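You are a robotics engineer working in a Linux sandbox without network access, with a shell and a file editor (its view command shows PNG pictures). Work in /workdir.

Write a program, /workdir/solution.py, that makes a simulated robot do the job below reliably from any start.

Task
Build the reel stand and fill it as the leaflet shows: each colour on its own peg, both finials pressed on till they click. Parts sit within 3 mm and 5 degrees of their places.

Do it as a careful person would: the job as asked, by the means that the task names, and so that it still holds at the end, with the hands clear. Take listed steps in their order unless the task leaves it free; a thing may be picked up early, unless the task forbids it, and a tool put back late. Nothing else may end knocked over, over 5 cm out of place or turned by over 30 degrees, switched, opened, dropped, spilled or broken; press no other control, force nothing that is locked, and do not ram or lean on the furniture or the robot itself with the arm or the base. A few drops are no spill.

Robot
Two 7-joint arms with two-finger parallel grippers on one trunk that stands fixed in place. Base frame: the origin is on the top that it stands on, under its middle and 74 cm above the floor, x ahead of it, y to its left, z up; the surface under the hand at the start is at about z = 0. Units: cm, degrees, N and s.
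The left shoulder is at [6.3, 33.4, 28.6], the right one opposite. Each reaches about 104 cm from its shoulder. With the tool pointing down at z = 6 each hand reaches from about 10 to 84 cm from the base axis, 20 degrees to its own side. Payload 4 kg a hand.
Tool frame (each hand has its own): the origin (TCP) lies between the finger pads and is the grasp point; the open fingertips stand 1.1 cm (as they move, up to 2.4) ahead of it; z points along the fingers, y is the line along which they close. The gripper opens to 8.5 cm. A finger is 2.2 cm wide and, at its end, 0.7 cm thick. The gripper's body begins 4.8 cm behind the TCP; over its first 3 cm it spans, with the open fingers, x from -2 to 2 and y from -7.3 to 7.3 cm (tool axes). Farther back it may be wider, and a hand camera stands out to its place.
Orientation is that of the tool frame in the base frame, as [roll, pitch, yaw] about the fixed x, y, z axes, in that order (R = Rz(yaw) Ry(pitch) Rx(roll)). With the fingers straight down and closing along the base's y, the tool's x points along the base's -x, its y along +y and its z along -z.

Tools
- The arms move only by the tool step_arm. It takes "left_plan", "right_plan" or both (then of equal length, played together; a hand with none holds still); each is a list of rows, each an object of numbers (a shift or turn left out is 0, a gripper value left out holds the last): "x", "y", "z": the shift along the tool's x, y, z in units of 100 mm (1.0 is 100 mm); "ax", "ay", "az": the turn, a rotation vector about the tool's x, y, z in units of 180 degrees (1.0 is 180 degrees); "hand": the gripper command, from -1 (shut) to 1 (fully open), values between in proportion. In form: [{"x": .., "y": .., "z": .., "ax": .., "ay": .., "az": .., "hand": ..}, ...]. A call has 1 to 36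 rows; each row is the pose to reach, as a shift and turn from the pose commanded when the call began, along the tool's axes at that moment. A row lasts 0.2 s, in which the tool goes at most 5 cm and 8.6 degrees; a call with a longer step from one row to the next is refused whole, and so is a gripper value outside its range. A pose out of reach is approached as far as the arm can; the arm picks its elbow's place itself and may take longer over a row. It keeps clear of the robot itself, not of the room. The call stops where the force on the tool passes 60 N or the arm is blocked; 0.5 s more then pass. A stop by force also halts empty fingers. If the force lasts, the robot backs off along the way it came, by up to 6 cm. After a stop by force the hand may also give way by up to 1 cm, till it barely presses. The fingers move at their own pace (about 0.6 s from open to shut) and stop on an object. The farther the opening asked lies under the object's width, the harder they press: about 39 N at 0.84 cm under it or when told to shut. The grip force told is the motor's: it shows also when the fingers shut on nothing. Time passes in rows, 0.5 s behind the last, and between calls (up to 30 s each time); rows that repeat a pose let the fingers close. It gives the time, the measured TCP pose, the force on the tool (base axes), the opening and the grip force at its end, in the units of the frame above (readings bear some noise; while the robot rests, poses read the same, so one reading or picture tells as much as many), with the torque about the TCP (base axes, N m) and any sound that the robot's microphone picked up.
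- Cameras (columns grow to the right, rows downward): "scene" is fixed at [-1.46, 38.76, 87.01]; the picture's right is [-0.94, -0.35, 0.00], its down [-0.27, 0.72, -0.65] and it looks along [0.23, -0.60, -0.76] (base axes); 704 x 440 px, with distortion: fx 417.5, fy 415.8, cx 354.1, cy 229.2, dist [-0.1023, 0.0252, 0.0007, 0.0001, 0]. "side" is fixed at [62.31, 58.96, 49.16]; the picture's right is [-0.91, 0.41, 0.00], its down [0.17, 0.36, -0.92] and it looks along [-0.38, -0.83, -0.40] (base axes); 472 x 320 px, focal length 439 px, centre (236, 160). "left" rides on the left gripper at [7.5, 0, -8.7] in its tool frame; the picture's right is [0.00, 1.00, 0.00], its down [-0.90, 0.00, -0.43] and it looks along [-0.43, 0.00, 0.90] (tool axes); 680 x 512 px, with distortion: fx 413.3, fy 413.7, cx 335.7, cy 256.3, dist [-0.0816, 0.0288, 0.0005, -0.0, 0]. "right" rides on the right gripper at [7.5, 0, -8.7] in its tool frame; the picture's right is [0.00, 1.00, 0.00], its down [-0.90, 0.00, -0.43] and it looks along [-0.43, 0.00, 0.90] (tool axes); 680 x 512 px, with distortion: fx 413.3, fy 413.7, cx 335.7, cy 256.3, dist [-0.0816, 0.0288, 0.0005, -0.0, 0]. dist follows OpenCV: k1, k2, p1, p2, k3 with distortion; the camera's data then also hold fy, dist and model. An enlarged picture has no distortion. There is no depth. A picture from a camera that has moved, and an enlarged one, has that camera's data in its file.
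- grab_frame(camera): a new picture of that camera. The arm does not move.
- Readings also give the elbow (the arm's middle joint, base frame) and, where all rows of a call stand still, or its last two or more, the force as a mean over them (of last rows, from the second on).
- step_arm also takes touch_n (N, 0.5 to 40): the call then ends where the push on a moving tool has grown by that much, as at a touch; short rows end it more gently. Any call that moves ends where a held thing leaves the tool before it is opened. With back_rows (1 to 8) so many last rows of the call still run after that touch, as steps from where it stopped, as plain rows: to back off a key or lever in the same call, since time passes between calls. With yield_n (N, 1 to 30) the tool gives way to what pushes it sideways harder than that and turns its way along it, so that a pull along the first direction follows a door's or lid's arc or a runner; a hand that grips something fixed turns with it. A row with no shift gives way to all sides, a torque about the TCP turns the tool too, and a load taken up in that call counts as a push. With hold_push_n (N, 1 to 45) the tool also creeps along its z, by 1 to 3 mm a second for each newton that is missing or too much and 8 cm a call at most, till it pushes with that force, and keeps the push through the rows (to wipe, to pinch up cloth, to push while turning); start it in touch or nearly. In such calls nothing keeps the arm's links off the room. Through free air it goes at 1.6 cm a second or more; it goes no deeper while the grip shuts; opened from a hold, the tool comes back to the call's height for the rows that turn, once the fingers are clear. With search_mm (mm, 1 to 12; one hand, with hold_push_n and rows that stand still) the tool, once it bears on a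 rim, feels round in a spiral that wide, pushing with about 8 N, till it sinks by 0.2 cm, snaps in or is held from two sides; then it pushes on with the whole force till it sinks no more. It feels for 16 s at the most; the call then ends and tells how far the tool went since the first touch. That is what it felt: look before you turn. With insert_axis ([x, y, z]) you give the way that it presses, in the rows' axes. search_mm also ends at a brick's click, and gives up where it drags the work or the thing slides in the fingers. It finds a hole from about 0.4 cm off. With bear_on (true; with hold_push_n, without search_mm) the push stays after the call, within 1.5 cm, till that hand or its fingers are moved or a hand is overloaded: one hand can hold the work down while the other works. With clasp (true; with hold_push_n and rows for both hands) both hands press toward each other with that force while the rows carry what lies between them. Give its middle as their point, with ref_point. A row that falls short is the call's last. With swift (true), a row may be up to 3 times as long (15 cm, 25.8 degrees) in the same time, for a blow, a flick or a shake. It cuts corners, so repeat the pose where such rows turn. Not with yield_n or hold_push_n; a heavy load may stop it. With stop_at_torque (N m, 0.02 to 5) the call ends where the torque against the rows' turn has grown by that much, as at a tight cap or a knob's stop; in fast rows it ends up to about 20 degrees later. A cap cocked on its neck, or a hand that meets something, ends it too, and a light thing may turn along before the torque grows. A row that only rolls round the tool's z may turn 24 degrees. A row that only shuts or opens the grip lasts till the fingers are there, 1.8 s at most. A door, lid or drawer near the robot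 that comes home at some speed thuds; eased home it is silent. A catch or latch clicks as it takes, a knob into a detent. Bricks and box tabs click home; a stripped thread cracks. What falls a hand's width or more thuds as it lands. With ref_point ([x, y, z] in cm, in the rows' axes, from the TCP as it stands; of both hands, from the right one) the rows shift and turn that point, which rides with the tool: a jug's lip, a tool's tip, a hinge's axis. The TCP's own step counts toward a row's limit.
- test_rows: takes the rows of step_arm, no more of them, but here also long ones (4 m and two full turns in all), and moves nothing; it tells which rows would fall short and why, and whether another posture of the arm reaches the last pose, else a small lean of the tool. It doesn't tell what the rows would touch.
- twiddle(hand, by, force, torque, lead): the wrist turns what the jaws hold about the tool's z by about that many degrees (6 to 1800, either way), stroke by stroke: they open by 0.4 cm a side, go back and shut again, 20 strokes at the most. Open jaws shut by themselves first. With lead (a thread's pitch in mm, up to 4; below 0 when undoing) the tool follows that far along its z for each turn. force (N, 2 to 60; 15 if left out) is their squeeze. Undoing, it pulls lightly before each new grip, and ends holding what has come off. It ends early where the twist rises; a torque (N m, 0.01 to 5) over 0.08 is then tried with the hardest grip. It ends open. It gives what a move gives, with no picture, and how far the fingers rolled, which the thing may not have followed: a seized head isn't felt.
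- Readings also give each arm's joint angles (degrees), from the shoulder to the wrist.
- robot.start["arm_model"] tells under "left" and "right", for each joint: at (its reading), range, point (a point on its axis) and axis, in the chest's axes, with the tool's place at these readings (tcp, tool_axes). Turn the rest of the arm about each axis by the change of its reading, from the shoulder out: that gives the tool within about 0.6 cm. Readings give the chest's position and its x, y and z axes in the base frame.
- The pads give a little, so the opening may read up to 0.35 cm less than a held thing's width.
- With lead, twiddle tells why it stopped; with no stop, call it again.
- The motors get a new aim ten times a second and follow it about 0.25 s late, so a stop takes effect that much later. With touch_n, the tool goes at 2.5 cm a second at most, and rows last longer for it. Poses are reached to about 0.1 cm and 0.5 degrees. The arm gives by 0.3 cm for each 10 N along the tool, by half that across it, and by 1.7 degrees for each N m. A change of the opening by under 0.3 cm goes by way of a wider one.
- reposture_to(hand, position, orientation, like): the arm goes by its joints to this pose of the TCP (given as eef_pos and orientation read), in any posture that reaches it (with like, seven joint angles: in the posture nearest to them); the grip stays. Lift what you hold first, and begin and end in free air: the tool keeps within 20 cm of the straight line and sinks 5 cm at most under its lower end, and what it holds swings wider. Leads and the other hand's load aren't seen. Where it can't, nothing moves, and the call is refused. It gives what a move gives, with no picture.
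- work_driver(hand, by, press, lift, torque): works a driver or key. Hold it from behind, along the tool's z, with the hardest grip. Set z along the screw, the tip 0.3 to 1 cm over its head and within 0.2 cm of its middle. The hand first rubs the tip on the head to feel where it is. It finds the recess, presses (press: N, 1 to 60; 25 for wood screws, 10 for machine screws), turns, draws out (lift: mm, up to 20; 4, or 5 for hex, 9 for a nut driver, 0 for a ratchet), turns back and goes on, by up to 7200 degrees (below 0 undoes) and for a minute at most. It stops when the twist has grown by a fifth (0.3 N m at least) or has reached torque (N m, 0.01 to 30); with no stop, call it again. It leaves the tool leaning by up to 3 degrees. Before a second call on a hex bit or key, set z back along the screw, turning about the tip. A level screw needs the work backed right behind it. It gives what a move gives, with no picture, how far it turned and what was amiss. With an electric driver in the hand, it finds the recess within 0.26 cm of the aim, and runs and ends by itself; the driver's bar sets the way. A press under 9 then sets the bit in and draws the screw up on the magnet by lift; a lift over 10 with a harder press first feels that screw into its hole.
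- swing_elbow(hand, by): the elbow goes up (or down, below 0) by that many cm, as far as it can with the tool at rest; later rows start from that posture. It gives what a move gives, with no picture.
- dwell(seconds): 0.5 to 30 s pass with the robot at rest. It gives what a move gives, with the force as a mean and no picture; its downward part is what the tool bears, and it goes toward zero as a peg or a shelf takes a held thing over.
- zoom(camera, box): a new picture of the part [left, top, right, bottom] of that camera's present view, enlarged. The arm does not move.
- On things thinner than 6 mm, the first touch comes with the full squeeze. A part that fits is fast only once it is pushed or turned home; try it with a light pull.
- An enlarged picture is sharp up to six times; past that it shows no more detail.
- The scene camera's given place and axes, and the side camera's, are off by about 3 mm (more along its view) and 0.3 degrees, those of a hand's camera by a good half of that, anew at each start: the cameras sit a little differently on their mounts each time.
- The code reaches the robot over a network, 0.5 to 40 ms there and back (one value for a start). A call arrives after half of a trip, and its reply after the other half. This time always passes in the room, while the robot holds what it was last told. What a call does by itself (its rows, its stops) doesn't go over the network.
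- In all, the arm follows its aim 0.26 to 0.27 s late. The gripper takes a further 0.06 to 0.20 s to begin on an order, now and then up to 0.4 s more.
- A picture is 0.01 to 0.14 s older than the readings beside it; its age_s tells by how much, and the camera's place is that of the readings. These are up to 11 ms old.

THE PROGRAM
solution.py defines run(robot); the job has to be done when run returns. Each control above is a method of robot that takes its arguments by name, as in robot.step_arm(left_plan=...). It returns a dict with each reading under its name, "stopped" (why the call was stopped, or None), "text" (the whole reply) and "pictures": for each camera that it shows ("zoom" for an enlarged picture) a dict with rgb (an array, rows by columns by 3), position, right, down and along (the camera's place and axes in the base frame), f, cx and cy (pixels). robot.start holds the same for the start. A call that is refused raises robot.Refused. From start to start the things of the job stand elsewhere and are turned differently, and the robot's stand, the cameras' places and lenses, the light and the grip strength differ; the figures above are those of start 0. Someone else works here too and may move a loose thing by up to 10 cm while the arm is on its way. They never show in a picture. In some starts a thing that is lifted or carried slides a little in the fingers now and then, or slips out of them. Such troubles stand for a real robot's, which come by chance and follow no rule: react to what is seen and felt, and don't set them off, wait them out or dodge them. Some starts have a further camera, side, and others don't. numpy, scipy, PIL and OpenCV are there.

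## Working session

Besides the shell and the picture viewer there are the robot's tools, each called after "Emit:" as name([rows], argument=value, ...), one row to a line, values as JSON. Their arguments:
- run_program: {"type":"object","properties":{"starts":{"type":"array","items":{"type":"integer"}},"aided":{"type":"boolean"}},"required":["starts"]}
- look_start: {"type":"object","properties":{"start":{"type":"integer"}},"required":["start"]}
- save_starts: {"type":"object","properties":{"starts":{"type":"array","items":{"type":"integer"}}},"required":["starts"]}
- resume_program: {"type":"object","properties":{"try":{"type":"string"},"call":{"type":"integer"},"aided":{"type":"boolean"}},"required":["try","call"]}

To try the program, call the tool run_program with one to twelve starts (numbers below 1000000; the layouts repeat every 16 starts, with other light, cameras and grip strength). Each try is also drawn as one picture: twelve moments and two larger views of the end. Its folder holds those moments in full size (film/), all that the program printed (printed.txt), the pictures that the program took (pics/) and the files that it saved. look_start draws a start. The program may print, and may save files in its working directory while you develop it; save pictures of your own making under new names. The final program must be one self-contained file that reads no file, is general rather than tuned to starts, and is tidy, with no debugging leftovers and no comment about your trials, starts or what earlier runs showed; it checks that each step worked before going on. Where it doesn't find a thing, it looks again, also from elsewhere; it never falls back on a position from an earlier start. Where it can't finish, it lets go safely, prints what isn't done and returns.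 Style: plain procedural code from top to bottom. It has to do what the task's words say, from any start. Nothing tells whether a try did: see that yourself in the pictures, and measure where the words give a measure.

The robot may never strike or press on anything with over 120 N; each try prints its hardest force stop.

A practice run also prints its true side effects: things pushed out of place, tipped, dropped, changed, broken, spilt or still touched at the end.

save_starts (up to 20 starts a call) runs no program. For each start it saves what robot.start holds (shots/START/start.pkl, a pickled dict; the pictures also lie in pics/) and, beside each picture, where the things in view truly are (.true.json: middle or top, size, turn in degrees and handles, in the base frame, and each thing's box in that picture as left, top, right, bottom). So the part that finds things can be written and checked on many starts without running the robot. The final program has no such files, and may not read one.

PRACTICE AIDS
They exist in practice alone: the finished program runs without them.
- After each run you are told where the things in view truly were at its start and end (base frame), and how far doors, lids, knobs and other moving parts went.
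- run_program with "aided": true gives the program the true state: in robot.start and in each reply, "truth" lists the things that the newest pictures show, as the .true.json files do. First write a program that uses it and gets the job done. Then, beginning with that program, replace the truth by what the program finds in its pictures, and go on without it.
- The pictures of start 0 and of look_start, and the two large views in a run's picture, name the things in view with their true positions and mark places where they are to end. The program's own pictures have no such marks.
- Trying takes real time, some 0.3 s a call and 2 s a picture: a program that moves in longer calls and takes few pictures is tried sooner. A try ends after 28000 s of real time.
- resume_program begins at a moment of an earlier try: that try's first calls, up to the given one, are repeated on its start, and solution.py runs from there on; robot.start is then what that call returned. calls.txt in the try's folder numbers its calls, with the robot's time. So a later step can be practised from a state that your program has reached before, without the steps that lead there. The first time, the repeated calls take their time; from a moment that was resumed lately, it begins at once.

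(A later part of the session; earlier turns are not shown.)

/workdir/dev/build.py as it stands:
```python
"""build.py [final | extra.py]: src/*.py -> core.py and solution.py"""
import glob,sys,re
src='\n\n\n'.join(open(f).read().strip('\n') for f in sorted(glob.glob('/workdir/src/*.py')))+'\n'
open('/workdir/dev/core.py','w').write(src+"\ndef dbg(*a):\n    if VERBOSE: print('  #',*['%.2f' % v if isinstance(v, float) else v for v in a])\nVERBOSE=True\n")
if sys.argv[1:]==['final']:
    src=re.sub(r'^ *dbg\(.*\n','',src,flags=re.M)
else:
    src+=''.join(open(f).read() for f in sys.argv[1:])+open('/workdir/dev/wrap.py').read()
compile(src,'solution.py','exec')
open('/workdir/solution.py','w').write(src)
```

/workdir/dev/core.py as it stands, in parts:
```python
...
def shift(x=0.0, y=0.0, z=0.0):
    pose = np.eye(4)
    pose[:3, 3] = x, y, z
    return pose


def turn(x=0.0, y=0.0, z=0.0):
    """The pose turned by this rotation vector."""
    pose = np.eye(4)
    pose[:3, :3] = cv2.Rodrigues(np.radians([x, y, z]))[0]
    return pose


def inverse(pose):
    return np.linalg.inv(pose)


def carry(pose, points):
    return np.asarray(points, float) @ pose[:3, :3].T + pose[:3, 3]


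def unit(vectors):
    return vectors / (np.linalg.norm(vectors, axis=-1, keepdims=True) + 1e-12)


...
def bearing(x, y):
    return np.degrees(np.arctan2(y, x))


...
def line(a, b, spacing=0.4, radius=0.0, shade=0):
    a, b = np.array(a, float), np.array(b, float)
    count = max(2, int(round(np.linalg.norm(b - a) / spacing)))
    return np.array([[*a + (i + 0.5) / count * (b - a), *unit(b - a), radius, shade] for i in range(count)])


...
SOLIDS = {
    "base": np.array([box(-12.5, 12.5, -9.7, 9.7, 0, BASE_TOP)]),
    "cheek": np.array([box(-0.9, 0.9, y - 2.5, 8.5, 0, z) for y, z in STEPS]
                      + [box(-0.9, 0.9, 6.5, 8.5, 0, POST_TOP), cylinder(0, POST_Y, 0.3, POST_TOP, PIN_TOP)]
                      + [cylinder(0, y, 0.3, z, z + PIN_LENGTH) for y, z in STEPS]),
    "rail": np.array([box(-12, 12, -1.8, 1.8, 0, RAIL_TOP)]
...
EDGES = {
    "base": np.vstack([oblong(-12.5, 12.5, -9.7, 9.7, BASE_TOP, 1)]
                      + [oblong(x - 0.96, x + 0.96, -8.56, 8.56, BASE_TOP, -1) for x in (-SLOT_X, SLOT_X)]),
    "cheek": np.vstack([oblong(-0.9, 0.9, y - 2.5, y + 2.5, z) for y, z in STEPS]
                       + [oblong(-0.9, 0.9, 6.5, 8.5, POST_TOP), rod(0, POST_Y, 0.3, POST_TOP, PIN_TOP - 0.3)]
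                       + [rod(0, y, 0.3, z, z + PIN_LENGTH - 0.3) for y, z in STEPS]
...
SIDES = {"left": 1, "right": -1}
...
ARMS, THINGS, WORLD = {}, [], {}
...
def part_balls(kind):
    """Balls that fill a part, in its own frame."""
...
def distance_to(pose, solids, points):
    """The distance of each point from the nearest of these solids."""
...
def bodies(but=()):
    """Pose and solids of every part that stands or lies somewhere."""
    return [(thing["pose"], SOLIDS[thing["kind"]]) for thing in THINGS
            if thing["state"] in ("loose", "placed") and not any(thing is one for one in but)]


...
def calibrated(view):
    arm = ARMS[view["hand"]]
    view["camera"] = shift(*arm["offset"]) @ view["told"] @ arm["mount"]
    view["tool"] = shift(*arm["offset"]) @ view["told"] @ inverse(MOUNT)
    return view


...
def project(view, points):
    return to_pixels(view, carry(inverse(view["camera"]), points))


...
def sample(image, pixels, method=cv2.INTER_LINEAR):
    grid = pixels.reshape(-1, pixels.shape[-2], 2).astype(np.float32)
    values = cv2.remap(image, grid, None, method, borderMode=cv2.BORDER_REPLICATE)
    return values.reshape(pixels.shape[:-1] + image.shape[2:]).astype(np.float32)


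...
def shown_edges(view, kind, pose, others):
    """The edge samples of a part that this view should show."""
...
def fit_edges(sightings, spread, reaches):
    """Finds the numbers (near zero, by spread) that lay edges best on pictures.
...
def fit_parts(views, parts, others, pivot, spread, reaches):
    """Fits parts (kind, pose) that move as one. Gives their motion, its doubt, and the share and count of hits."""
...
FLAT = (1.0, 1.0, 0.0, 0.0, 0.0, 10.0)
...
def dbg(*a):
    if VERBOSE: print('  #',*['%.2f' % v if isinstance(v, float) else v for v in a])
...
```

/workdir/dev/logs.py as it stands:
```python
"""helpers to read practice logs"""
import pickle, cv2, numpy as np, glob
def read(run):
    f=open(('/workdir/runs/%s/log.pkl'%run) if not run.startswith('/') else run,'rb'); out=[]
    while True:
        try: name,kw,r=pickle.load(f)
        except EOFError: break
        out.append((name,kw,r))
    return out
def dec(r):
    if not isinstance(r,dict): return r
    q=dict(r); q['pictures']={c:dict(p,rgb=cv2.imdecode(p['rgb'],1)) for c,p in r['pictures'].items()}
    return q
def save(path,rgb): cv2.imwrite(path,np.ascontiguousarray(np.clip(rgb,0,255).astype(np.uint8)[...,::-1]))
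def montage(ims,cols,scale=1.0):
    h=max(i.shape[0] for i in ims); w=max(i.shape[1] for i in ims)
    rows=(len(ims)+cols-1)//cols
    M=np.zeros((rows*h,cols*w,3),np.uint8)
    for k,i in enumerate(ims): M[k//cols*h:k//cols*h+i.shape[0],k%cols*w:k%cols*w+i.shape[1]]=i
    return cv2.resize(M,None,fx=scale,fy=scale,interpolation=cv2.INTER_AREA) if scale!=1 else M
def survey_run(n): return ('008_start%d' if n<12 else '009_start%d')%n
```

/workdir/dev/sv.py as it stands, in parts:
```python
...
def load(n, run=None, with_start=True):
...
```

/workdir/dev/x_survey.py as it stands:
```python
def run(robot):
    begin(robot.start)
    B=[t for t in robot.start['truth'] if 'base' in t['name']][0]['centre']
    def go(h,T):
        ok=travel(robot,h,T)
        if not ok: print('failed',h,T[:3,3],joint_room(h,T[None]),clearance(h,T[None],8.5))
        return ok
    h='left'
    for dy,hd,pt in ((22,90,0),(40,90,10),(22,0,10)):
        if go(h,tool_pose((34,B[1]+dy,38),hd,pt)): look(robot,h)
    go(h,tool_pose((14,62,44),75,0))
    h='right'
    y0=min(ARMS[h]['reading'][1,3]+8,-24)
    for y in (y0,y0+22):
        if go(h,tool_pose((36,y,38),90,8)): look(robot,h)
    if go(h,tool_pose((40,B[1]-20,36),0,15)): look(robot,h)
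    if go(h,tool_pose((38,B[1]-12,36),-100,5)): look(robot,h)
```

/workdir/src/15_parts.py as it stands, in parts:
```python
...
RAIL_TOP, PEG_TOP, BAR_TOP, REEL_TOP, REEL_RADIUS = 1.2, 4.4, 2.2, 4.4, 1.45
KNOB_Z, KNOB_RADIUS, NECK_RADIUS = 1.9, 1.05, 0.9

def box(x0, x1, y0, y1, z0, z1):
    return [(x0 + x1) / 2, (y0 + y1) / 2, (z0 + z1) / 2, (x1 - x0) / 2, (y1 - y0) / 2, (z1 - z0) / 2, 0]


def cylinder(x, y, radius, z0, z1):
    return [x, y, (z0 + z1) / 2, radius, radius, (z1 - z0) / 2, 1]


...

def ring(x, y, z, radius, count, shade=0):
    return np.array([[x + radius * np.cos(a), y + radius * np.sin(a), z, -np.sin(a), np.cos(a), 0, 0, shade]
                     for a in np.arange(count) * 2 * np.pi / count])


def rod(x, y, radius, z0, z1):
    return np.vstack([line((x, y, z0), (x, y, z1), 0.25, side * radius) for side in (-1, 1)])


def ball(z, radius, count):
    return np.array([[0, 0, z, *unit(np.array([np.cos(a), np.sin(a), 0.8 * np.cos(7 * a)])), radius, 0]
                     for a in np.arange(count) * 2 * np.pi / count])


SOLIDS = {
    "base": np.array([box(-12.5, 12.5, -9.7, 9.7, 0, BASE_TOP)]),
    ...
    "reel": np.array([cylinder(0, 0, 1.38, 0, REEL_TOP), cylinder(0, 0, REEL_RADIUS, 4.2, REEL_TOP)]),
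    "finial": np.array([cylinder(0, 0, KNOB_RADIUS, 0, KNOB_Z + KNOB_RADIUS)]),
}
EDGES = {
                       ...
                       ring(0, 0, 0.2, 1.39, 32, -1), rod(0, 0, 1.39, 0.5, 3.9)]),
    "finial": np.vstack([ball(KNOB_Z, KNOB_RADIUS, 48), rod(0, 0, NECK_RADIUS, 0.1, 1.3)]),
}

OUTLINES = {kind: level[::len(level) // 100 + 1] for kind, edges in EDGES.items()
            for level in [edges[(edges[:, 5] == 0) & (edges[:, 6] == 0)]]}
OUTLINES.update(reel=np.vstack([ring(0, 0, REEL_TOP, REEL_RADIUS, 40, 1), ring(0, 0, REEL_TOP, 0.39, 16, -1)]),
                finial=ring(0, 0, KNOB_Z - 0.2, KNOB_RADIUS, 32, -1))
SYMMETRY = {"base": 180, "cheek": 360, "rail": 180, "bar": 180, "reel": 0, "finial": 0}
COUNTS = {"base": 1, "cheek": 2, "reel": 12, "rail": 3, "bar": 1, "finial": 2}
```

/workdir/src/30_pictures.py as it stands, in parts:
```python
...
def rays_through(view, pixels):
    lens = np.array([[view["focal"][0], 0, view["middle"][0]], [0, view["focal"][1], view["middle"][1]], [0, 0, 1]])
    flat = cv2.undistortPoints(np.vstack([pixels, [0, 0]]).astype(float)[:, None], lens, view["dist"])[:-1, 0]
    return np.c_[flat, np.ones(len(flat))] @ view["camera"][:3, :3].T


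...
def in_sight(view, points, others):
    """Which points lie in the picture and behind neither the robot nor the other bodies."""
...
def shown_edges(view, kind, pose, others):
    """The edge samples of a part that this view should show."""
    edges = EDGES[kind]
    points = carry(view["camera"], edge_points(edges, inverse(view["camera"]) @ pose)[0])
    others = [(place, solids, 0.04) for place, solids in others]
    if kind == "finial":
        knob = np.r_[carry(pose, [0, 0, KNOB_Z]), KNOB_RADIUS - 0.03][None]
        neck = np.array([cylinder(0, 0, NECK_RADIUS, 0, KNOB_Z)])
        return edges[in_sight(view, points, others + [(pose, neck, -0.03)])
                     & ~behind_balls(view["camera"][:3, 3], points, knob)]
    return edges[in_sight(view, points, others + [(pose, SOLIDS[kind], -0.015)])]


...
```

View /workdir/view/f.png

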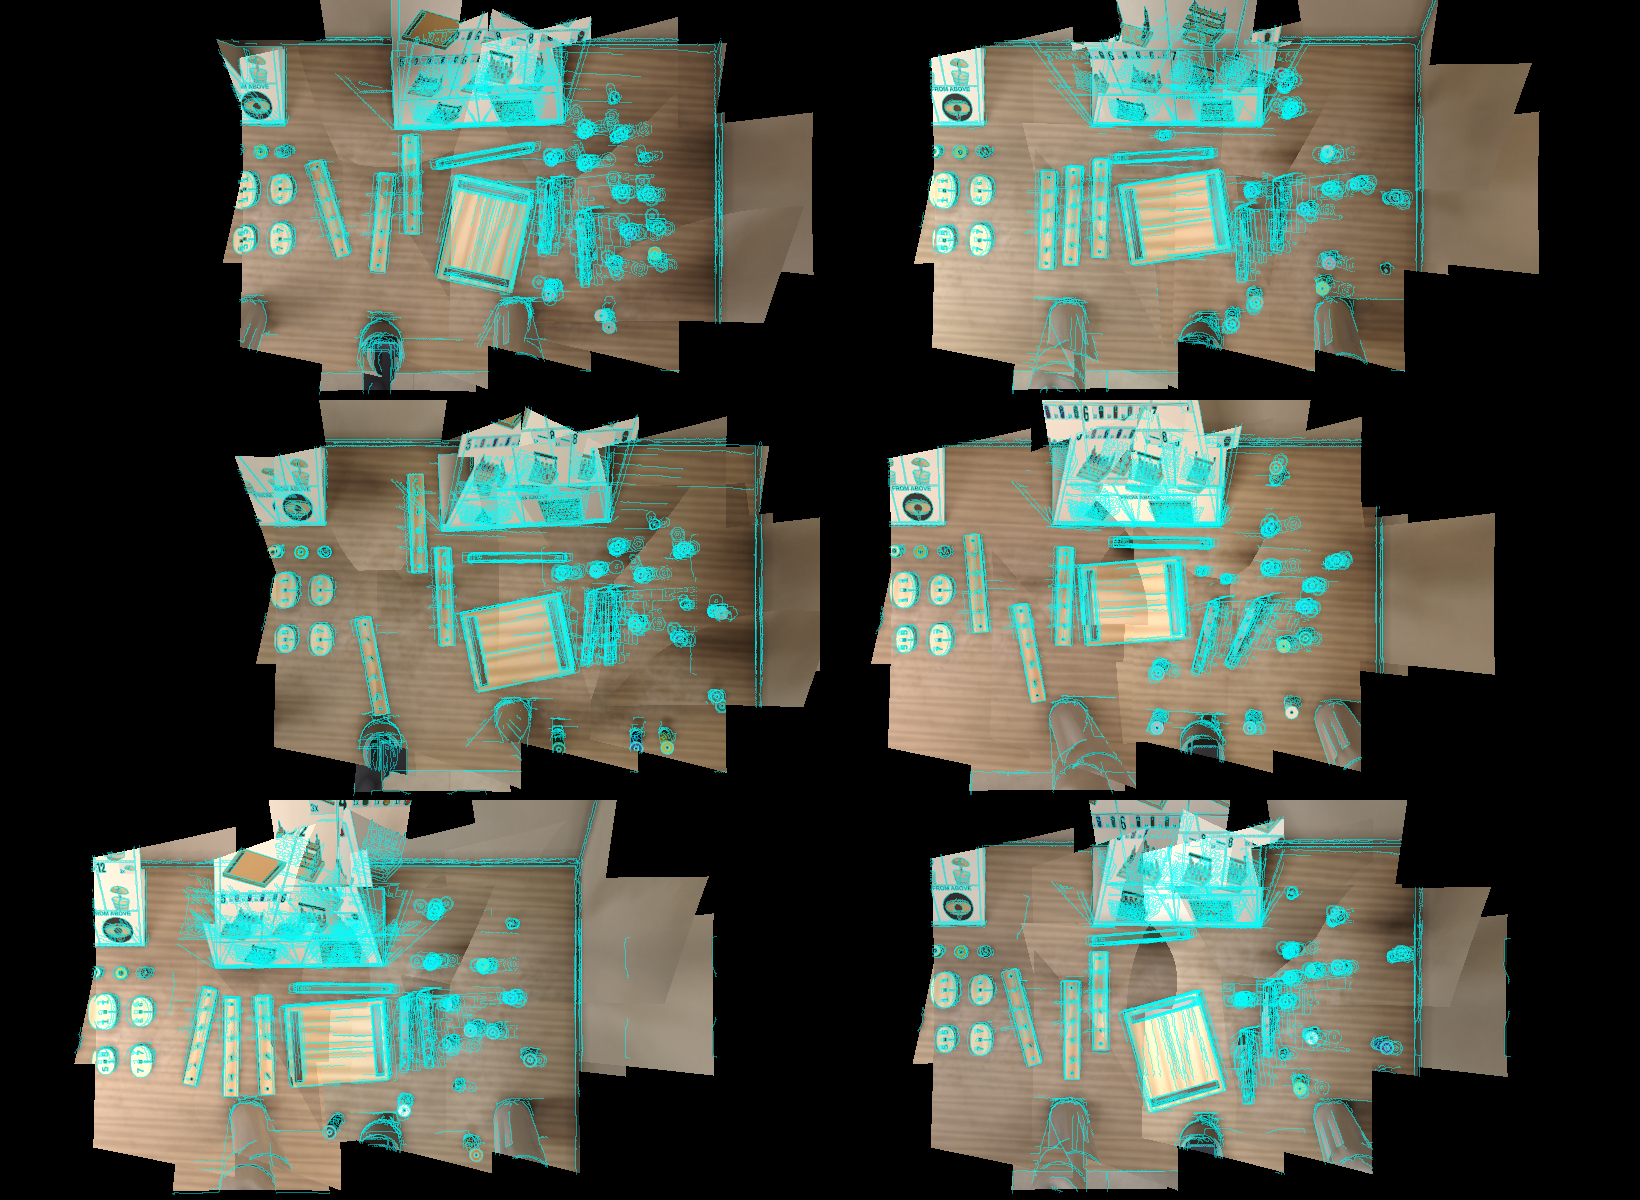

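```bash
cd /workdir/dev && cat > t6.py <<'EOF'
from sv import *
for n,(x0,y0) in ((12,(43.2,20)),(0,(52.8,-24.8)),(14,(53.3,5.5))):
  views,truth=load(n)
  best=[]
  for slope in range(44,72,2):
    for half in (21.0,21.2,21.4):
      c,s=np.cos(np.radians(slope)),np.sin(np.radians(slope))
      EDGES['leaflet']=np.vstack([line((0,half,0.2),(0,-half,0.2),1,shade=1),line((0,-half,0.2),(26*c,-half,0.2+26*s),1,shade=1),line((26*c,half,0.2+26*s),(0,half,0.2),1,shade=1)])
      SOLIDS['leaflet']=np.zeros((0,7))
      p=shift(x0,y0)
      m,d,sh,ct=fit_parts(views,[('leaflet',p)],[],p,FLAT,(1,0.5,0.3))
      best.append((round(float(sh),2),slope,half,(m@p)[:2,3],round(bearing(*m[:2,0]),1)))
  print(sorted(best,key=lambda b:-b[0])[:4])
  sh,slope,half,xy,yaw=max(best,key=lambda b:b[0])
  if n==0:
    ims=[]
    for v in (views[0],):
        im=v['rgb'].copy()
        P=shift(*xy,0.2)@turn(z=yaw)@turn(y=-slope)
        for l in range(0,40,2):
            for y in (-half,half): cv2.circle(im,tuple(project(v,carry(P,[l,y,0])).round().astype(int)),3 if l%10==0 else 1,(255,0,0),-1)
        ims.append(im)
    save('/workdir/view/f.png',montage(ims,1))
EOF
python3 t6.py
```

```text
[(0.66, 62, 21.0, array([43.34, 20.02]), np.float64(0.8)), (0.62, 58, 21.0, array([43.33, 20.26]), np.float64(0.8)), (0.62, 64, 21.0, array([43.35, 20.  ]), np.float64(0.7)), (0.57, 56, 21.0, array([43.33, 20.36]), np.float64(0.8))]
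[(0.51, 62, 21.2, array([ 53.54, -24.66]), np.float64(2.6)), (0.48, 64, 21.2, array([ 53.54, -24.65]), np.float64(2.6)), (0.47, 66, 21.2, array([ 53.54, -24.64]), np.float64(2.6)), (0.47, 68, 21.2, array([ 53.54, -24.62]), np.float64(2.6))]
[(0.82, 60, 21.0, array([53.73,  5.97]), np.float64(-0.1)), (0.77, 62, 21.0, array([53.74,  5.98]), np.float64(-0.1)), (0.76, 60, 21.2, array([53.74,  6.17]), np.float64(-0.2)), (0.7, 62, 21.2, array([53.74,  6.19]), np.float64(-0.1))]
```

View /workdir/view/f.png

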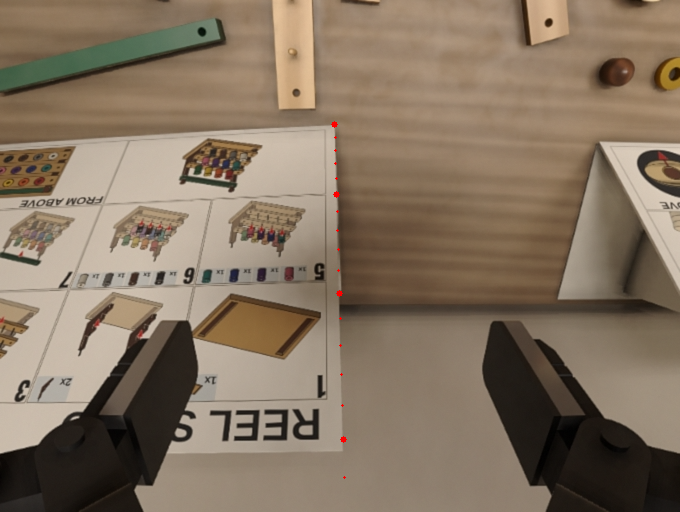

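```bash
cd /workdir && python3 - <<'EOF'
p='/workdir/src/15_parts.py'; s=open(p).read()
s=s.replace("KNOB_Z, KNOB_RADIUS, NECK_RADIUS = 1.9, 1.05, 0.9","KNOB_Z, KNOB_RADIUS, NECK_RADIUS = 1.8, 1.08, 0.89")
s=s.replace('''def ring(x, y, z, radius, count, shade=0):
    return np.array([[x + radius * np.cos(a), y + radius * np.sin(a), z, -np.sin(a), np.cos(a), 0, 0, shade]''','''def ring(x, y, z, radius, count, shade=0, bulge=0.0):
    return np.array([[x + radius * np.cos(a), y + radius * np.sin(a), z, -np.sin(a), np.cos(a), 0, bulge, shade]''')
a=s.index('def ball('); b=s.index('SOLIDS = {')
s=s[:a]+s[b:]
s=s.replace('''    "finial": np.array([cylinder(0, 0, KNOB_RADIUS, 0, KNOB_Z + KNOB_RADIUS)]),
''','''    "finial": np.array([cylinder(0, 0, NECK_RADIUS, 0, 2.25), cylinder(0, 0, 1.06, 1.7, 1.9),
                        cylinder(0, 0, 0.45, 2.2, 2.6)]),
    "leaflet": np.array([box(x + 0.6, 16, -20.9, 20.9, 0, 1.73 * x + 1) for x in np.arange(0, 15.5, 1.25)]),
''')
s=s.replace('''    "finial": np.vstack([ball(KNOB_Z, KNOB_RADIUS, 48), rod(0, 0, NECK_RADIUS, 0.1, 1.3)]),
''','''    "finial": np.vstack([ring(0, 0, KNOB_Z, KNOB_RADIUS - 0.82, 48, bulge=0.82), ring(0, 0, 0, NECK_RADIUS, 32, -1),
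                         rod(0, 0, NECK_RADIUS, 0.1, 1.1)]),
    "leaflet": np.vstack([line((0, -21, 0.2), (0, 21, 0.2), 0.6, shade=-1)]
                         + [line((0, y, 0.2), (9, y, 15.8), 0.8) for y in (-21, 21)]),
''')
s=s.replace('"reel": 0, "finial": 0}','"reel": 0, "finial": 0, "leaflet": 360}')
s=s.replace("KNOB_Z - 0.2, KNOB_RADIUS, 32","KNOB_Z, KNOB_RADIUS + 0.05, 32")
open(p,'w').write(s)
p='/workdir/src/30_pictures.py'; s=open(p).read()
a=s.index('    if kind == "finial":'); b=s.index('    return edges[in_sight(view, points, others + [(pose, SOLIDS')
s=s[:a]+s[b:]
open(p,'w').write(s)
EOF
cat > src/40_finding.py <<'EOF'
# ------------------------------------------------------------------------------------------ finding parts

CELL, BINS = 0.25, 24
ON_TABLE = (1.0, 1.0, 0.0, 0.0, 0.0, 10.0)


def on_level(eyes, rays, z):
    return eyes + rays * (z - eyes[..., 2:]) / rays[..., 2:]


def open_edges(view, known):
    """The picture's edge pixels that no known body explains: the eye, a ray to each, and one a pixel farther along."""
    image = cv2.GaussianBlur(np.sqrt(view["rgb"] + np.float32(10)), (0, 0), 0.7)
    across, down = (cv2.Sobel(image, cv2.CV_32F, *order) for order in ((1, 0), (0, 1)))
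    rows, columns = np.nonzero(cv2.Canny(np.int16(100 * across), np.int16(100 * down), 130, 220, L2gradient=True))
    slopes = np.stack([across[rows, columns], down[rows, columns]], -1)
    slope = unit(slopes[np.arange(len(rows)), (slopes ** 2).sum(2).argmax(1)])
    eye, pixels = view["camera"][:3, 3], np.c_[columns, rows]
    rays, ahead = rays_through(view, pixels), rays_through(view, pixels + np.c_[-slope[:, 1], slope[:, 0]])
    keep = unit(rays)[:, 2] < -0.5
    keep[keep] = in_sight(view, on_level(eye, rays[keep], 0), [(pose, solids, 0.2) for pose, solids in known])
    return np.stack([0 * rays + eye, rays, ahead], 1)[keep]


def guesses(edges, kind, most):
    """Rough poses at which such a part may stand on the table, by how much of its outline these edges show."""
    outline = OUTLINES[kind]
    if len(edges) < 20:
        return []
    floor = on_level(edges[:, 0], edges[:, 1], 0)[:, :2]
    rim = int(np.linalg.norm(outline[:, :2], axis=1).max() / CELL) + 2
    corner, size = floor.min(0), (np.ptp(floor, axis=0) / CELL).astype(int) + 1
    maps = {}
    for z in set(outline[:, 2]):
        points, ahead = (on_level(edges[:, 0], edges[:, i], z)[:, :2] for i in (1, 2))
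        cells = np.clip(np.round((points - corner) / CELL).astype(int) + rim, 0, size + 2 * rim - 1)
        grid = np.zeros((BINS, *size + 2 * rim), np.uint8)
        for slack in (-0.7, 0, 0.7):
            grid[np.round(bearing(*(ahead - points).T) * BINS / 360 + slack).astype(int) % BINS, cells[:, 0], cells[:, 1]] = 1
        lighter = np.array([cv2.dilate(plane, np.ones((3, 3), np.uint8)) for plane in grid]) + grid
        darker = np.roll(lighter, BINS // 2, 0)
        maps.update({(z, 1): lighter, (z, -1): darker, (z, 0): np.maximum(lighter, darker)})
    best, best_yaw = np.zeros(size, np.uint8), np.zeros(size, np.int16)
    for yaw in range(0, SYMMETRY[kind] or 1, 2):
        cells = np.round(carry(turn(z=yaw), outline[:, :3])[:, :2] / CELL).astype(int) + rim
        bins = np.round((bearing(*outline[:, 3:5].T) + yaw) * BINS / 360).astype(int) % BINS
        votes = np.zeros(size, np.uint8)
        for (i, j), k, z, shade in zip(cells, bins, outline[:, 2], outline[:, 7]):
            votes += maps[z, shade][k, i:i + size[0], j:j + size[1]]
        best_yaw[votes > best] = yaw
        best = np.maximum(best, votes)
    poses = []
    while len(poses) < most and best.max() > 0.7 * len(outline):
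        i, j = np.unravel_index(best.argmax(), size)
        poses.append(shift(*corner + CELL * np.array([i, j])) @ turn(z=best_yaw[i, j]))
        cv2.circle(best, (int(j), int(i)), int(1.5 / CELL), 0, -1)
    return poses


def find(views, kind, wanted):
    """Poses of up to so many parts of this kind that the views show beside the known bodies."""
    known = bodies() + WORLD["room"]
    edges = np.concatenate([open_edges(view, known) for view in views])
    fits = []
    for guess in guesses(edges, kind, wanted + 8):
        motion, _, share, count = fit_parts(views, [(kind, guess)], known, guess, ON_TABLE, (0.6, 0.3, 0.15))
        fits.append((share, count, motion @ guess))
    found = []
    for share, count, pose in sorted(fits, key=lambda fit: -fit[0] * fit[1] / (fit[1] + 0.25 * len(EDGES[kind]))):
        inside = carry(pose, part_balls(kind)[:, :3])
        if all(distance_to(place, solids, inside).min() > 0.2 for place, solids in known):
            found.append((share, count, pose))
            known.append((pose, SOLIDS[kind]))
    return found
EOF
python3 dev/build.py dev/x_survey.py; cd dev; cat > t5.py <<'EOF'
from sv import *
import sys
for n in map(int,sys.argv[1:]):
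    views,truth=load(n); t=time.time(); out=[]
    for kind,c in dict(leaflet=1,**COUNTS).items():
        F=find(views,kind,c)
        err=[]
        for s,ct,p in F[:c]:
            if kind=='leaflet': WORLD['room'].append((p,SOLIDS[kind])); out.append('%s %.0f'%(p[:2,3].round(0),bearing(*p[:2,0])))
            else: THINGS.append(dict(kind=kind,pose=p,state='loose'))
        T=[np.array(t_['centre'][:2]) for t_ in read(survey_run(n))[0][2]['truth'] if t_['name'].endswith(kind)]
        err=max([min(np.linalg.norm(p[:2,3]-q) for _,_,p in F[:c]) for q in T]) if T and F else -1
        out.append('%s e%.1f '%(kind[:3],err)+' '.join('%.2f/%d'%f[:2] for f in F[c-1:c+1]))
    print(n,' | '.join(out),'%.0fs'%(time.time()-t),flush=True)
EOF
(python3 t5.py 0 1 2 3 4 5 6 7 > /tmp/a & python3 t5.py 8 9 10 11 12 13 14 15 > /tmp/b; wait; cat /tmp/a /tmp/b)
```

```text
0 [ 41. -84.] 90 | lea e-1.0 0.59/62 | bas e0.2 0.57/1051 0.22/352 | che e0.3 0.56/898 0.38/450 | ree e0.4 0.36/236 0.35/252 | rai e0.2 0.65/741 0.37/357 | bar e-1.0 0.71/639 0.45/245 | fin e-1.0 0.57/174 0.48/86 25s
1 [ 26. -85.] -90 | lea e-1.0 0.65/162 0.68/56 | bas e0.2 0.52/1016 | che e0.1 0.53/991 0.44/481 | ree e11.9 0.40/344 0.41/269 | rai e0.2 0.62/382 0.36/353 | bar e-1.0 0.73/646 0.41/228 | fin e-1.0 0.56/190 0.58/127 26s
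2 [54.  6.] -0 | lea e-1.0 0.60/359 0.59/69 | bas e0.3 0.56/935 | che e0.3 0.47/650 0.28/328 | ree e0.4 0.31/210 0.27/85 | rai e0.2 0.73/780 | bar e-1.0 0.54/465 0.30/254 | fin e-1.0 0.73/52 0.73/50 25s
3 [ 51. -64.] 90 | lea e-1.0 0.83/72 | bas e0.1 0.65/1268 0.23/330 | che e0.1 0.63/897 0.39/544 | ree e11.2 0.36/357 0.35/383 | rai e0.1 0.75/962 0.34/367 | bar e-1.0 0.69/610 0.36/193 | fin e-1.0 0.69/96 0.43/206 25s
4 [ 30. -94.] 90 | lea e-1.0 0.78/71 | bas e0.1 0.77/1342 0.24/275 | che e0.1 0.66/1177 0.37/612 | ree e15.7 0.35/171 0.34/154 | rai e0.1 0.71/483 0.35/242 | bar e-1.0 0.75/603 0.40/201 | fin e-1.0 0.85/259 0.49/95 25s
5 [ 39. -54.] 90 | lea e-1.0 0.67/116 0.53/134 | bas e0.2 0.62/1047 0.24/357 | che e0.2 0.54/690 0.35/401 | ree e8.2 0.34/235 0.31/263 | rai e0.1 0.72/790 0.31/281 | bar e-1.0 0.68/566 0.36/192 | fin e-1.0 0.54/214 0.49/173 25s
6 [ 30. -89.] 90 | lea e-1.0 0.63/118 0.58/171 | bas e0.1 0.77/1338 | che e0.1 0.66/1108 0.36/659 | ree e15.7 0.38/270 0.32/221 | rai e0.2 0.86/704 0.37/418 | bar e-1.0 0.73/625 0.40/219 | fin e-1.0 0.60/124 0.55/155 24s
7 [ 30. -94.] 90 | lea e-1.0 0.74/71 | bas e0.1 0.70/1260 0.19/267 | che e0.2 0.52/874 0.30/544 | ree e17.1 0.25/145 0.25/139 | rai e0.2 0.48/529 0.17/244 | bar e-1.0 0.46/386 0.32/162 | fin e-1.0 0.60/204 0.51/132 23s
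8 [ 43. -55.] -90 | lea e-1.0 0.77/161 0.67/410 | bas e0.1 0.74/1234 0.30/458 | che e0.1 0.53/802 0.40/484 | ree e0.4 0.44/302 0.42/390 | rai e0.1 0.78/879 0.36/411 | bar e-1.0 0.78/661 0.40/284 | fin e-1.0 0.60/176 0.54/212 27s
9 [ 41. -54.] 90 | lea e-1.0 0.94/52 0.51/118 | bas e0.1 0.60/1307 | che e0.1 0.50/1103 0.36/734 | ree e10.2 0.34/221 0.27/196 | rai e0.1 0.75/761 0.36/382 | bar e-1.0 0.65/634 0.34/206 | fin e-1.0 0.51/199 0.48/165 25s
10 [ 46. -44.] 90 | lea e-1.0 0.80/81 | bas e0.2 0.74/1523 0.24/379 | che e0.3 0.77/1101 0.40/493 | ree e13.0 0.39/316 0.38/318 | rai e0.2 0.69/412 0.36/315 | bar e-1.0 0.72/657 0.41/238 | fin e-1.0 0.66/247 0.53/190 25s
11 [ 39. -59.] 90 | lea e-1.0 0.62/106 | bas e0.0 0.47/771 0.22/385 | che e0.2 0.51/697 0.37/595 | ree e21.2 0.29/235 0.26/183 | rai e0.3 0.64/578 0.35/363 | bar e-1.0 0.48/390 0.41/245 | fin e-1.0 0.69/135 0.52/69 28s
12 [ 13. -50.] -90 | lea e-1.0 0.63/104 | bas e0.1 0.64/1078 0.23/375 | che e0.1 0.58/829 0.40/702 | ree e17.7 0.43/333 0.41/287 | rai e0.3 0.68/694 0.37/476 | bar e-1.0 0.68/574 0.43/338 | fin e-1.0 0.55/148 0.51/201 27s
13 [54. 10.] 1 | lea e-1.0 0.65/423 0.54/116 | bas e0.0 0.63/1119 | che e0.2 0.63/1172 0.30/547 | ree e0.2 0.43/271 0.28/88 | rai e0.1 0.74/655 | bar e-1.0 0.80/755 0.37/128 | fin e-1.0 0.64/283 0.63/43 27s
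14 [54.  6.] -0 | lea e-1.0 0.83/539 0.90/49 | bas e0.0 0.72/1267 | che e0.2 0.67/1080 0.28/443 | ree e0.3 0.53/110 0.25/78 | rai e0.1 0.72/468 0.29/447 | bar e-1.0 0.83/723 0.49/416 | fin e-1.0 0.62/280 0.58/76 25s
15 [ 36. -45.] -90 | lea e-1.0 0.69/159 0.59/342 | bas e0.1 0.65/1132 0.21/292 | che e0.1 0.61/848 0.38/579 | ree e0.3 0.48/432 0.45/299 | rai e0.1 0.64/780 0.37/433 | bar e-1.0 0.53/381 0.51/449 | fin e-1.0 0.59/239 0.52/141 23s
```

```bash
cd /workdir && python3 - <<'EOF'
p='/workdir/src/15_parts.py'; s=open(p).read()
s=s.replace('SYMMETRY = {"base": 180, "cheek": 360, "rail": 180, "bar": 180, "reel": 0, "finial": 0, "leaflet": 360}',
 '''YAWS = {"base": range(0, 180, 2), "cheek": range(0, 360, 2), "rail": range(0, 180, 2), "bar": range(0, 180, 2),
        "reel": [0], "finial": [0], "leaflet": range(-40, 41)}''')
open(p,'w').write(s)
p='/workdir/src/40_finding.py'; s=open(p).read()
s=s.replace("range(0, SYMMETRY[kind] or 1, 2)","YAWS[kind]")
s=s.replace("-fit[0] * fit[1] / (fit[1] + 0.25 * len(EDGES[kind]))","-fit[0] * fit[1] / (fit[1] + 0.5 * len(EDGES[kind]))")
s+='''

def calibrate(views, things):
    """Finds how each camera sits on its hand, and each arm on the table, from all views of these things."""
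    sightings = []
    for view in views:
        first = 9 * list(SIDES).index(view["hand"])
        for i, thing in enumerate(things):
            def place(numbers, view=view, first=first, at=18 + 3 * i, pose=thing["pose"]):
                offset, slide, tilt = numbers[first:first + 9].reshape(3, 3)
                camera = shift(*offset) @ view["told"] @ shift(*slide) @ turn(*tilt)
                return inverse(camera) @ pose @ shift(*numbers[at:at + 2]) @ turn(z=numbers[at + 2])

            sightings.append((view, shown_edges(view, thing["kind"], thing["pose"], bodies([thing])), place))
    spread = ([0.12] * 3 + [0.15] * 3 + [0.2] * 3) * 2 + [1, 1, 3] * len(things)
    numbers, doubt, share, _ = fit_edges(sightings, spread, (0.5, 0.3, 0.2, 0.1))
    dbg("calibration", numbers[:18], share)
    for hand, (offset, slide, tilt) in zip(SIDES, numbers[:18].reshape(2, 3, 3)):
        ARMS[hand].update(offset=offset, mount=shift(*slide) @ turn(*tilt))
    for thing, (x, y, yaw) in zip(things, numbers[18:].reshape(-1, 3)):
        thing["pose"] = thing["pose"] @ shift(x, y) @ turn(z=yaw)
    for view in views:
        calibrated(view)
'''
open(p,'w').write(s)
EOF
python3 dev/build.py dev/x_survey.py; cd dev; cat > t5.py <<'EOF'
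from sv import *
import sys
for n in map(int,sys.argv[1:]):
    views,truth=load(n); t=time.time(); out=[]; tr=read(survey_run(n))[0][2]['truth']
    for kind,c in dict(leaflet=1,**COUNTS).items():
        F=find(views,kind,c)
        for s,ct,p in F[:c]:
            if kind=='leaflet': WORLD['room'].append((p,SOLIDS[kind])); out.append('%s %.0f'%(p[:2,3].round(0),bearing(*p[:2,0])))
            else: THINGS.append(dict(kind=kind,pose=p,state='loose'))
        if kind=='cheek': calibrate(views,THINGS)
        T=[np.array(t_['centre'][:2]) for t_ in tr if t_['name'].endswith(kind)]
        err=max([min(np.linalg.norm(p[:2,3]-q) for _,_,p in F[:c]) for q in T]) if T and F else -1
        out.append('%s %s'%(kind[:3],'e%.1f '%err if err>=0 else '')+' '.join('%.2f/%d'%f[:2] for f in F[c-1:c+1]))
    print(n,' | '.join(out),'%.0fs'%(time.time()-t),flush=True)
    pickle.dump((THINGS,WORLD['room'],{h:(a['offset'],a['mount']) for h,a in ARMS.items()}),open('/tmp/found%d.pkl'%n,'wb'))
EOF
cat > both.sh <<'EOF'
#!/bin/bash
export OMP_NUM_THREADS=1 OPENBLAS_NUM_THREADS=1
python3 $1 0 1 2 3 4 5 6 7 > /tmp/a 2>&1 & python3 $1 8 9 10 11 12 13 14 15 > /tmp/b 2>&1; wait; cat /tmp/a /tmp/b
EOF
chmod +x both.sh; ./both.sh t5.py
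```

```text
  # calibration [ 0.08 -0.01 -0.03 -0.02  0.18  0.11  0.3  -0.19 -0.04 -0.07 -0.   -0.17 -0.08 -0.32 -0.4  -0.22 -0.01  0.01] 0.90173954
0 [ 54. -24.] 3 | lea 0.49/295 | bas e0.2 0.57/1051 | che e0.3 0.56/898 0.31/554 | ree e0.1 0.58/405 0.24/69 | rai e0.1 0.99/662 0.29/115 | bar 0.96/868 0.38/175 | fin 0.94/285 0.49/101 19s
  # calibration [ 0.01 -0.05 -0.01 -0.03  0.11 -0.44  0.03 -0.12  0.14 -0.01  0.05 -0.22  0.04 -0.03  0.05  0.15  0.03 -0.11] 0.9176552
1 [ 53. -34.] 5 | lea 0.54/332 | bas e0.2 0.52/1016 | che e0.1 0.53/991 0.37/687 | ree e0.1 0.59/465 0.27/83 | rai e0.1 0.98/569 0.26/422 | bar 0.99/882 0.33/164 | fin 0.91/313 0.47/96 22s
  # calibration [ 0.04 -0.03  0.02  0.28  0.25 -0.15  0.09 -0.05  0.02 -0.05  0.03  0.07 -0.15 -0.1   0.02  0.01 -0.07 -0.14] 0.876734
2 [54.  6.] -0 | lea 0.60/359 0.32/104 | bas e0.3 0.56/935 | che e0.3 0.47/650 0.28/328 | ree e0.3 0.46/321 0.28/89 | rai e0.2 0.96/932 | bar 0.90/776 0.26/215 | fin 0.80/145 0.73/50 20s
  # calibration [ 0.01 -0.07 -0.2  -0.03  0.12 -0.24 -0.06 -0.01  0.15 -0.01  0.07  0.05  0.08  0.02  0.29  0.1   0.05  0.01] 0.9076849
3 [51.  8.] -8 | lea 0.65/382 0.71/163 | bas e0.1 0.65/1268 | che e0.1 0.63/897 0.22/392 | ree e0.2 0.55/593 0.23/73 | rai e0.1 0.97/592 | bar 0.93/818 0.36/145 | fin 0.86/150 0.62/43 21s
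  # calibration [ 0.06  0.05 -0.11  0.16  0.33 -0.35  0.17 -0.15  0.15 -0.06 -0.05  0.05  0.11 -0.24 -0.04 -0.24 -0.06  0.16] 0.9016725
4 [ 53. -35.] 3 | lea 0.70/394 0.53/100 | bas e0.1 0.77/1342 | che e0.1 0.66/1177 0.37/612 | ree e0.2 0.75/112 0.21/59 | rai e0.1 0.79/736 | bar 0.89/723 0.39/110 | fin 0.88/265 0.38/77 20s
  # calibration [ 0.04 -0.04 -0.08  0.23  0.29 -0.06  0.22 -0.19  0.08 -0.04  0.04  0.18 -0.15 -0.16  0.21 -0.18 -0.1   0.07] 0.8760568
5 [52.  6.] 5 | lea 0.63/386 0.28/91 | bas e0.2 0.62/1047 | che e0.2 0.54/690 0.25/336 | ree e0.2 0.52/340 0.22/69 | rai e0.2 0.93/900 0.27/264 | bar 0.90/744 0.43/152 | fin 0.84/317 0.48/64 19s
  # calibration [-0.01 -0.01 -0.04  0.07  0.26  0.07  0.19 -0.07  0.07  0.01  0.01  0.09  0.15 -0.11  0.35 -0.03 -0.08  0.06] 0.9009771
6 [ 54. -31.] 1 | lea 0.60/333 | bas e0.1 0.77/1338 | che e0.1 0.66/1108 0.36/659 | ree e0.1 0.50/407 0.20/89 | rai e0.1 0.97/791 | bar 0.93/792 0.38/196 | fin 0.87/239 0.55/113 19s
  # calibration [ 0.06 -0.06 -0.11  0.27  0.14 -0.29  0.17 -0.07  0.07 -0.06  0.05 -0.2  -0.08 -0.04  0.12 -0.03 -0.02  0.04] 0.8589262
7 [ 63. -36.] -1 | lea 0.53/178 | bas e0.1 0.70/1260 | che e0.2 0.52/874 0.30/544 | ree e0.2 0.45/368 0.32/204 | rai e0.1 0.94/1024 0.35/374 | bar 0.88/750 0.39/220 | fin 0.90/274 0.54/117 18s
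  # calibration [-0.02  0.06  0.08  0.03 -0.01  0.09  0.12 -0.02  0.15  0.02 -0.06  0.2   0.05 -0.12  0.3  -0.27  0.08  0.01] 0.9163433
8 [50. 12.] -4 | lea 0.67/410 | bas e0.1 0.74/1234 | che e0.3 0.52/706 0.30/483 | ree e0.2 0.83/210 0.29/93 | rai e0.1 0.97/974 | bar 0.97/823 0.50/143 | fin 0.94/161 0.66/46 19s
  # calibration [ 0.05  0.01 -0.09  0.14 -0.15 -0.23 -0.1  -0.13 -0.01 -0.05 -0.01  0.02 -0.2  -0.08  0.24 -0.04 -0.03 -0.19] 0.9077104
9 [ 76. -34.] -0 | lea 0.55/131 0.45/276 | bas e0.1 0.60/1307 | che e0.1 0.50/1103 0.36/734 | ree e0.2 0.62/145 0.35/307 | rai e0.1 0.97/677 0.34/357 | bar 0.94/907 0.34/224 | fin 0.88/345 0.48/138 23s
  # calibration [-0.04  0.01  0.04 -0.02  0.19 -0.05  0.06  0.04 -0.21  0.03 -0.    0.08  0.12 -0.04  0.01  0.03  0.04 -0.01] 0.9111324
10 [54. 17.] -0 | lea 0.68/414 0.62/115 | bas e0.2 0.74/1523 | che e0.3 0.77/1101 0.24/480 | ree e0.2 0.57/230 0.29/90 | rai e0.2 0.96/578 0.22/360 | bar 1.00/917 0.40/140 | fin 0.93/379 0.69/48 21s
  # calibration [ 0.05  0.02 -0.17  0.18  0.2  -0.2   0.1   0.08  0.23 -0.05 -0.02  0.21  0.09 -0.07  0.13  0.09  0.14 -0.11] 0.8989228
11 [48. -0.] 1 | lea 0.52/339 0.46/101 | bas e0.0 0.47/771 | che e0.2 0.51/697 0.40/507 | ree e0.2 0.55/436 0.29/90 | rai e0.1 0.98/877 | bar 0.91/741 0.37/193 | fin 0.89/238 0.53/68 22s
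  # calibration [-0.05  0.03  0.05  0.11  0.08  0.04  0.18  0.11  0.03  0.05 -0.03  0.1   0.02  0.15 -0.1   0.11  0.11  0.02] 0.8864901
12 [43. 20.] 1 | lea 0.66/393 0.62/204 | bas e0.1 0.64/1078 | che e0.1 0.58/829 0.31/542 | ree e0.2 0.48/349 0.29/89 | rai e0.1 0.99/820 | bar 0.95/803 0.36/156 | fin 0.88/224 0.54/72 22s
  # calibration [-0.06 -0.   -0.07  0.03  0.03  0.07 -0.03  0.09 -0.03  0.06  0.    0.26 -0.   -0.11 -0.09 -0.03 -0.2  -0.18] 0.8632909
13 [54. 10.] 1 | lea 0.65/423 0.54/128 | bas e0.0 0.63/1119 | che e0.2 0.63/1172 0.30/547 | ree e0.3 0.52/330 0.26/83 | rai e0.2 0.99/877 | bar 0.97/919 0.30/317 | fin 0.89/414 0.69/48 20s
  # calibration [-0.06  0.02 -0.18  0.07  0.15 -0.36  0.02 -0.12 -0.21  0.06 -0.01  0.03 -0.08  0.05 -0.23 -0.09  0.22 -0.1 ] 0.87892187
14 [54.  6.] -0 | lea 0.83/539 | bas e0.0 0.72/1267 | che e0.2 0.67/1080 0.28/443 | ree e0.4 0.58/114 0.25/77 | rai e0.2 0.99/658 0.30/452 | bar 0.95/832 0.53/431 | fin 0.87/204 0.51/67 18s
  # calibration [-0.04  0.01 -0.17  0.04  0.28 -0.2   0.14 -0.19 -0.06  0.05 -0.    0.01 -0.18 -0.08 -0.1  -0.08  0.03 -0.26] 0.9247067
15 [54. 16.] 0 | lea 0.59/342 0.82/73 | bas e0.1 0.65/1133 | che e0.1 0.64/887 0.29/419 | ree e0.2 0.61/380 0.28/89 | rai e0.1 0.98/677 | bar 0.98/852 0.45/159 | fin 0.89/205 0.50/66 18s
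```

```bash
cd /workdir/dev && cat >> sv.py <<'EOF'
def found(n):
    views,truth=load(n)
    th,room,cal=pickle.load(open('/tmp/found%d.pkl'%n,'rb'))
    THINGS[:]=th; WORLD['room']=room
    for h in cal: ARMS[h].update(offset=cal[h][0],mount=cal[h][1])
    for v in views: calibrated(v)
    return views,truth
EOF
cat > t6.py <<'EOF'
from sv import *
ims=[];big=[]
for n in range(16):
    views,truth=found(n)
    p=WORLD['room'][0][0]
    if n in(7,9):
        WORLD['room']=[]; F=find(views,'leaflet',3); print([(f[0],f[1],f[2][:2,3]) for f in F]); p=max(F,key=lambda f:f[1])[2]
        if n==7: p=shift(53.7,-36); p=fit_parts(views,[('leaflet',p)],[],p,ON_TABLE,(1,.5,.2))[0]@p
    P=p@shift(0,0,0.2)@turn(y=-60)
    G=carry(P,np.stack(np.broadcast_arrays(np.arange(32,-2,-0.05)[:,None],np.arange(23,-23,-0.05)[None,:],0.),-1))
    im=sample(views[6]['rgb'],project(views[6],G),cv2.INTER_CUBIC).clip(0,255).astype(np.uint8)
    ims.append(im[450:660,560:790])
    if n==14:
        for v in (views[6],views[2]): big.append(sample(v['rgb'],project(v,G),cv2.INTER_CUBIC).clip(0,255).astype(np.uint8))
save('/workdir/view/f.png',cv2.resize(np.vstack([montage(ims,8),montage(big,2)]),None,fx=0.8,fy=0.8,interpolation=cv2.INTER_AREA))
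EOF
python3 t6.py
```

```text
[(np.float32(0.83270675), np.float32(443.0), array([ 53.39, -33.21])), (np.float32(0.50360507), np.float32(65.46866), array([75.46,  1.44])), (np.float32(0.38738003), np.float32(53.458447), array([ 75.56, -61.08]))]
[(np.float32(0.8579933), np.float32(519.08594), array([53.94,  6.  ])), (np.float32(0.34628662), np.float32(84.493935), array([ 75.37, -33.36]))]
```

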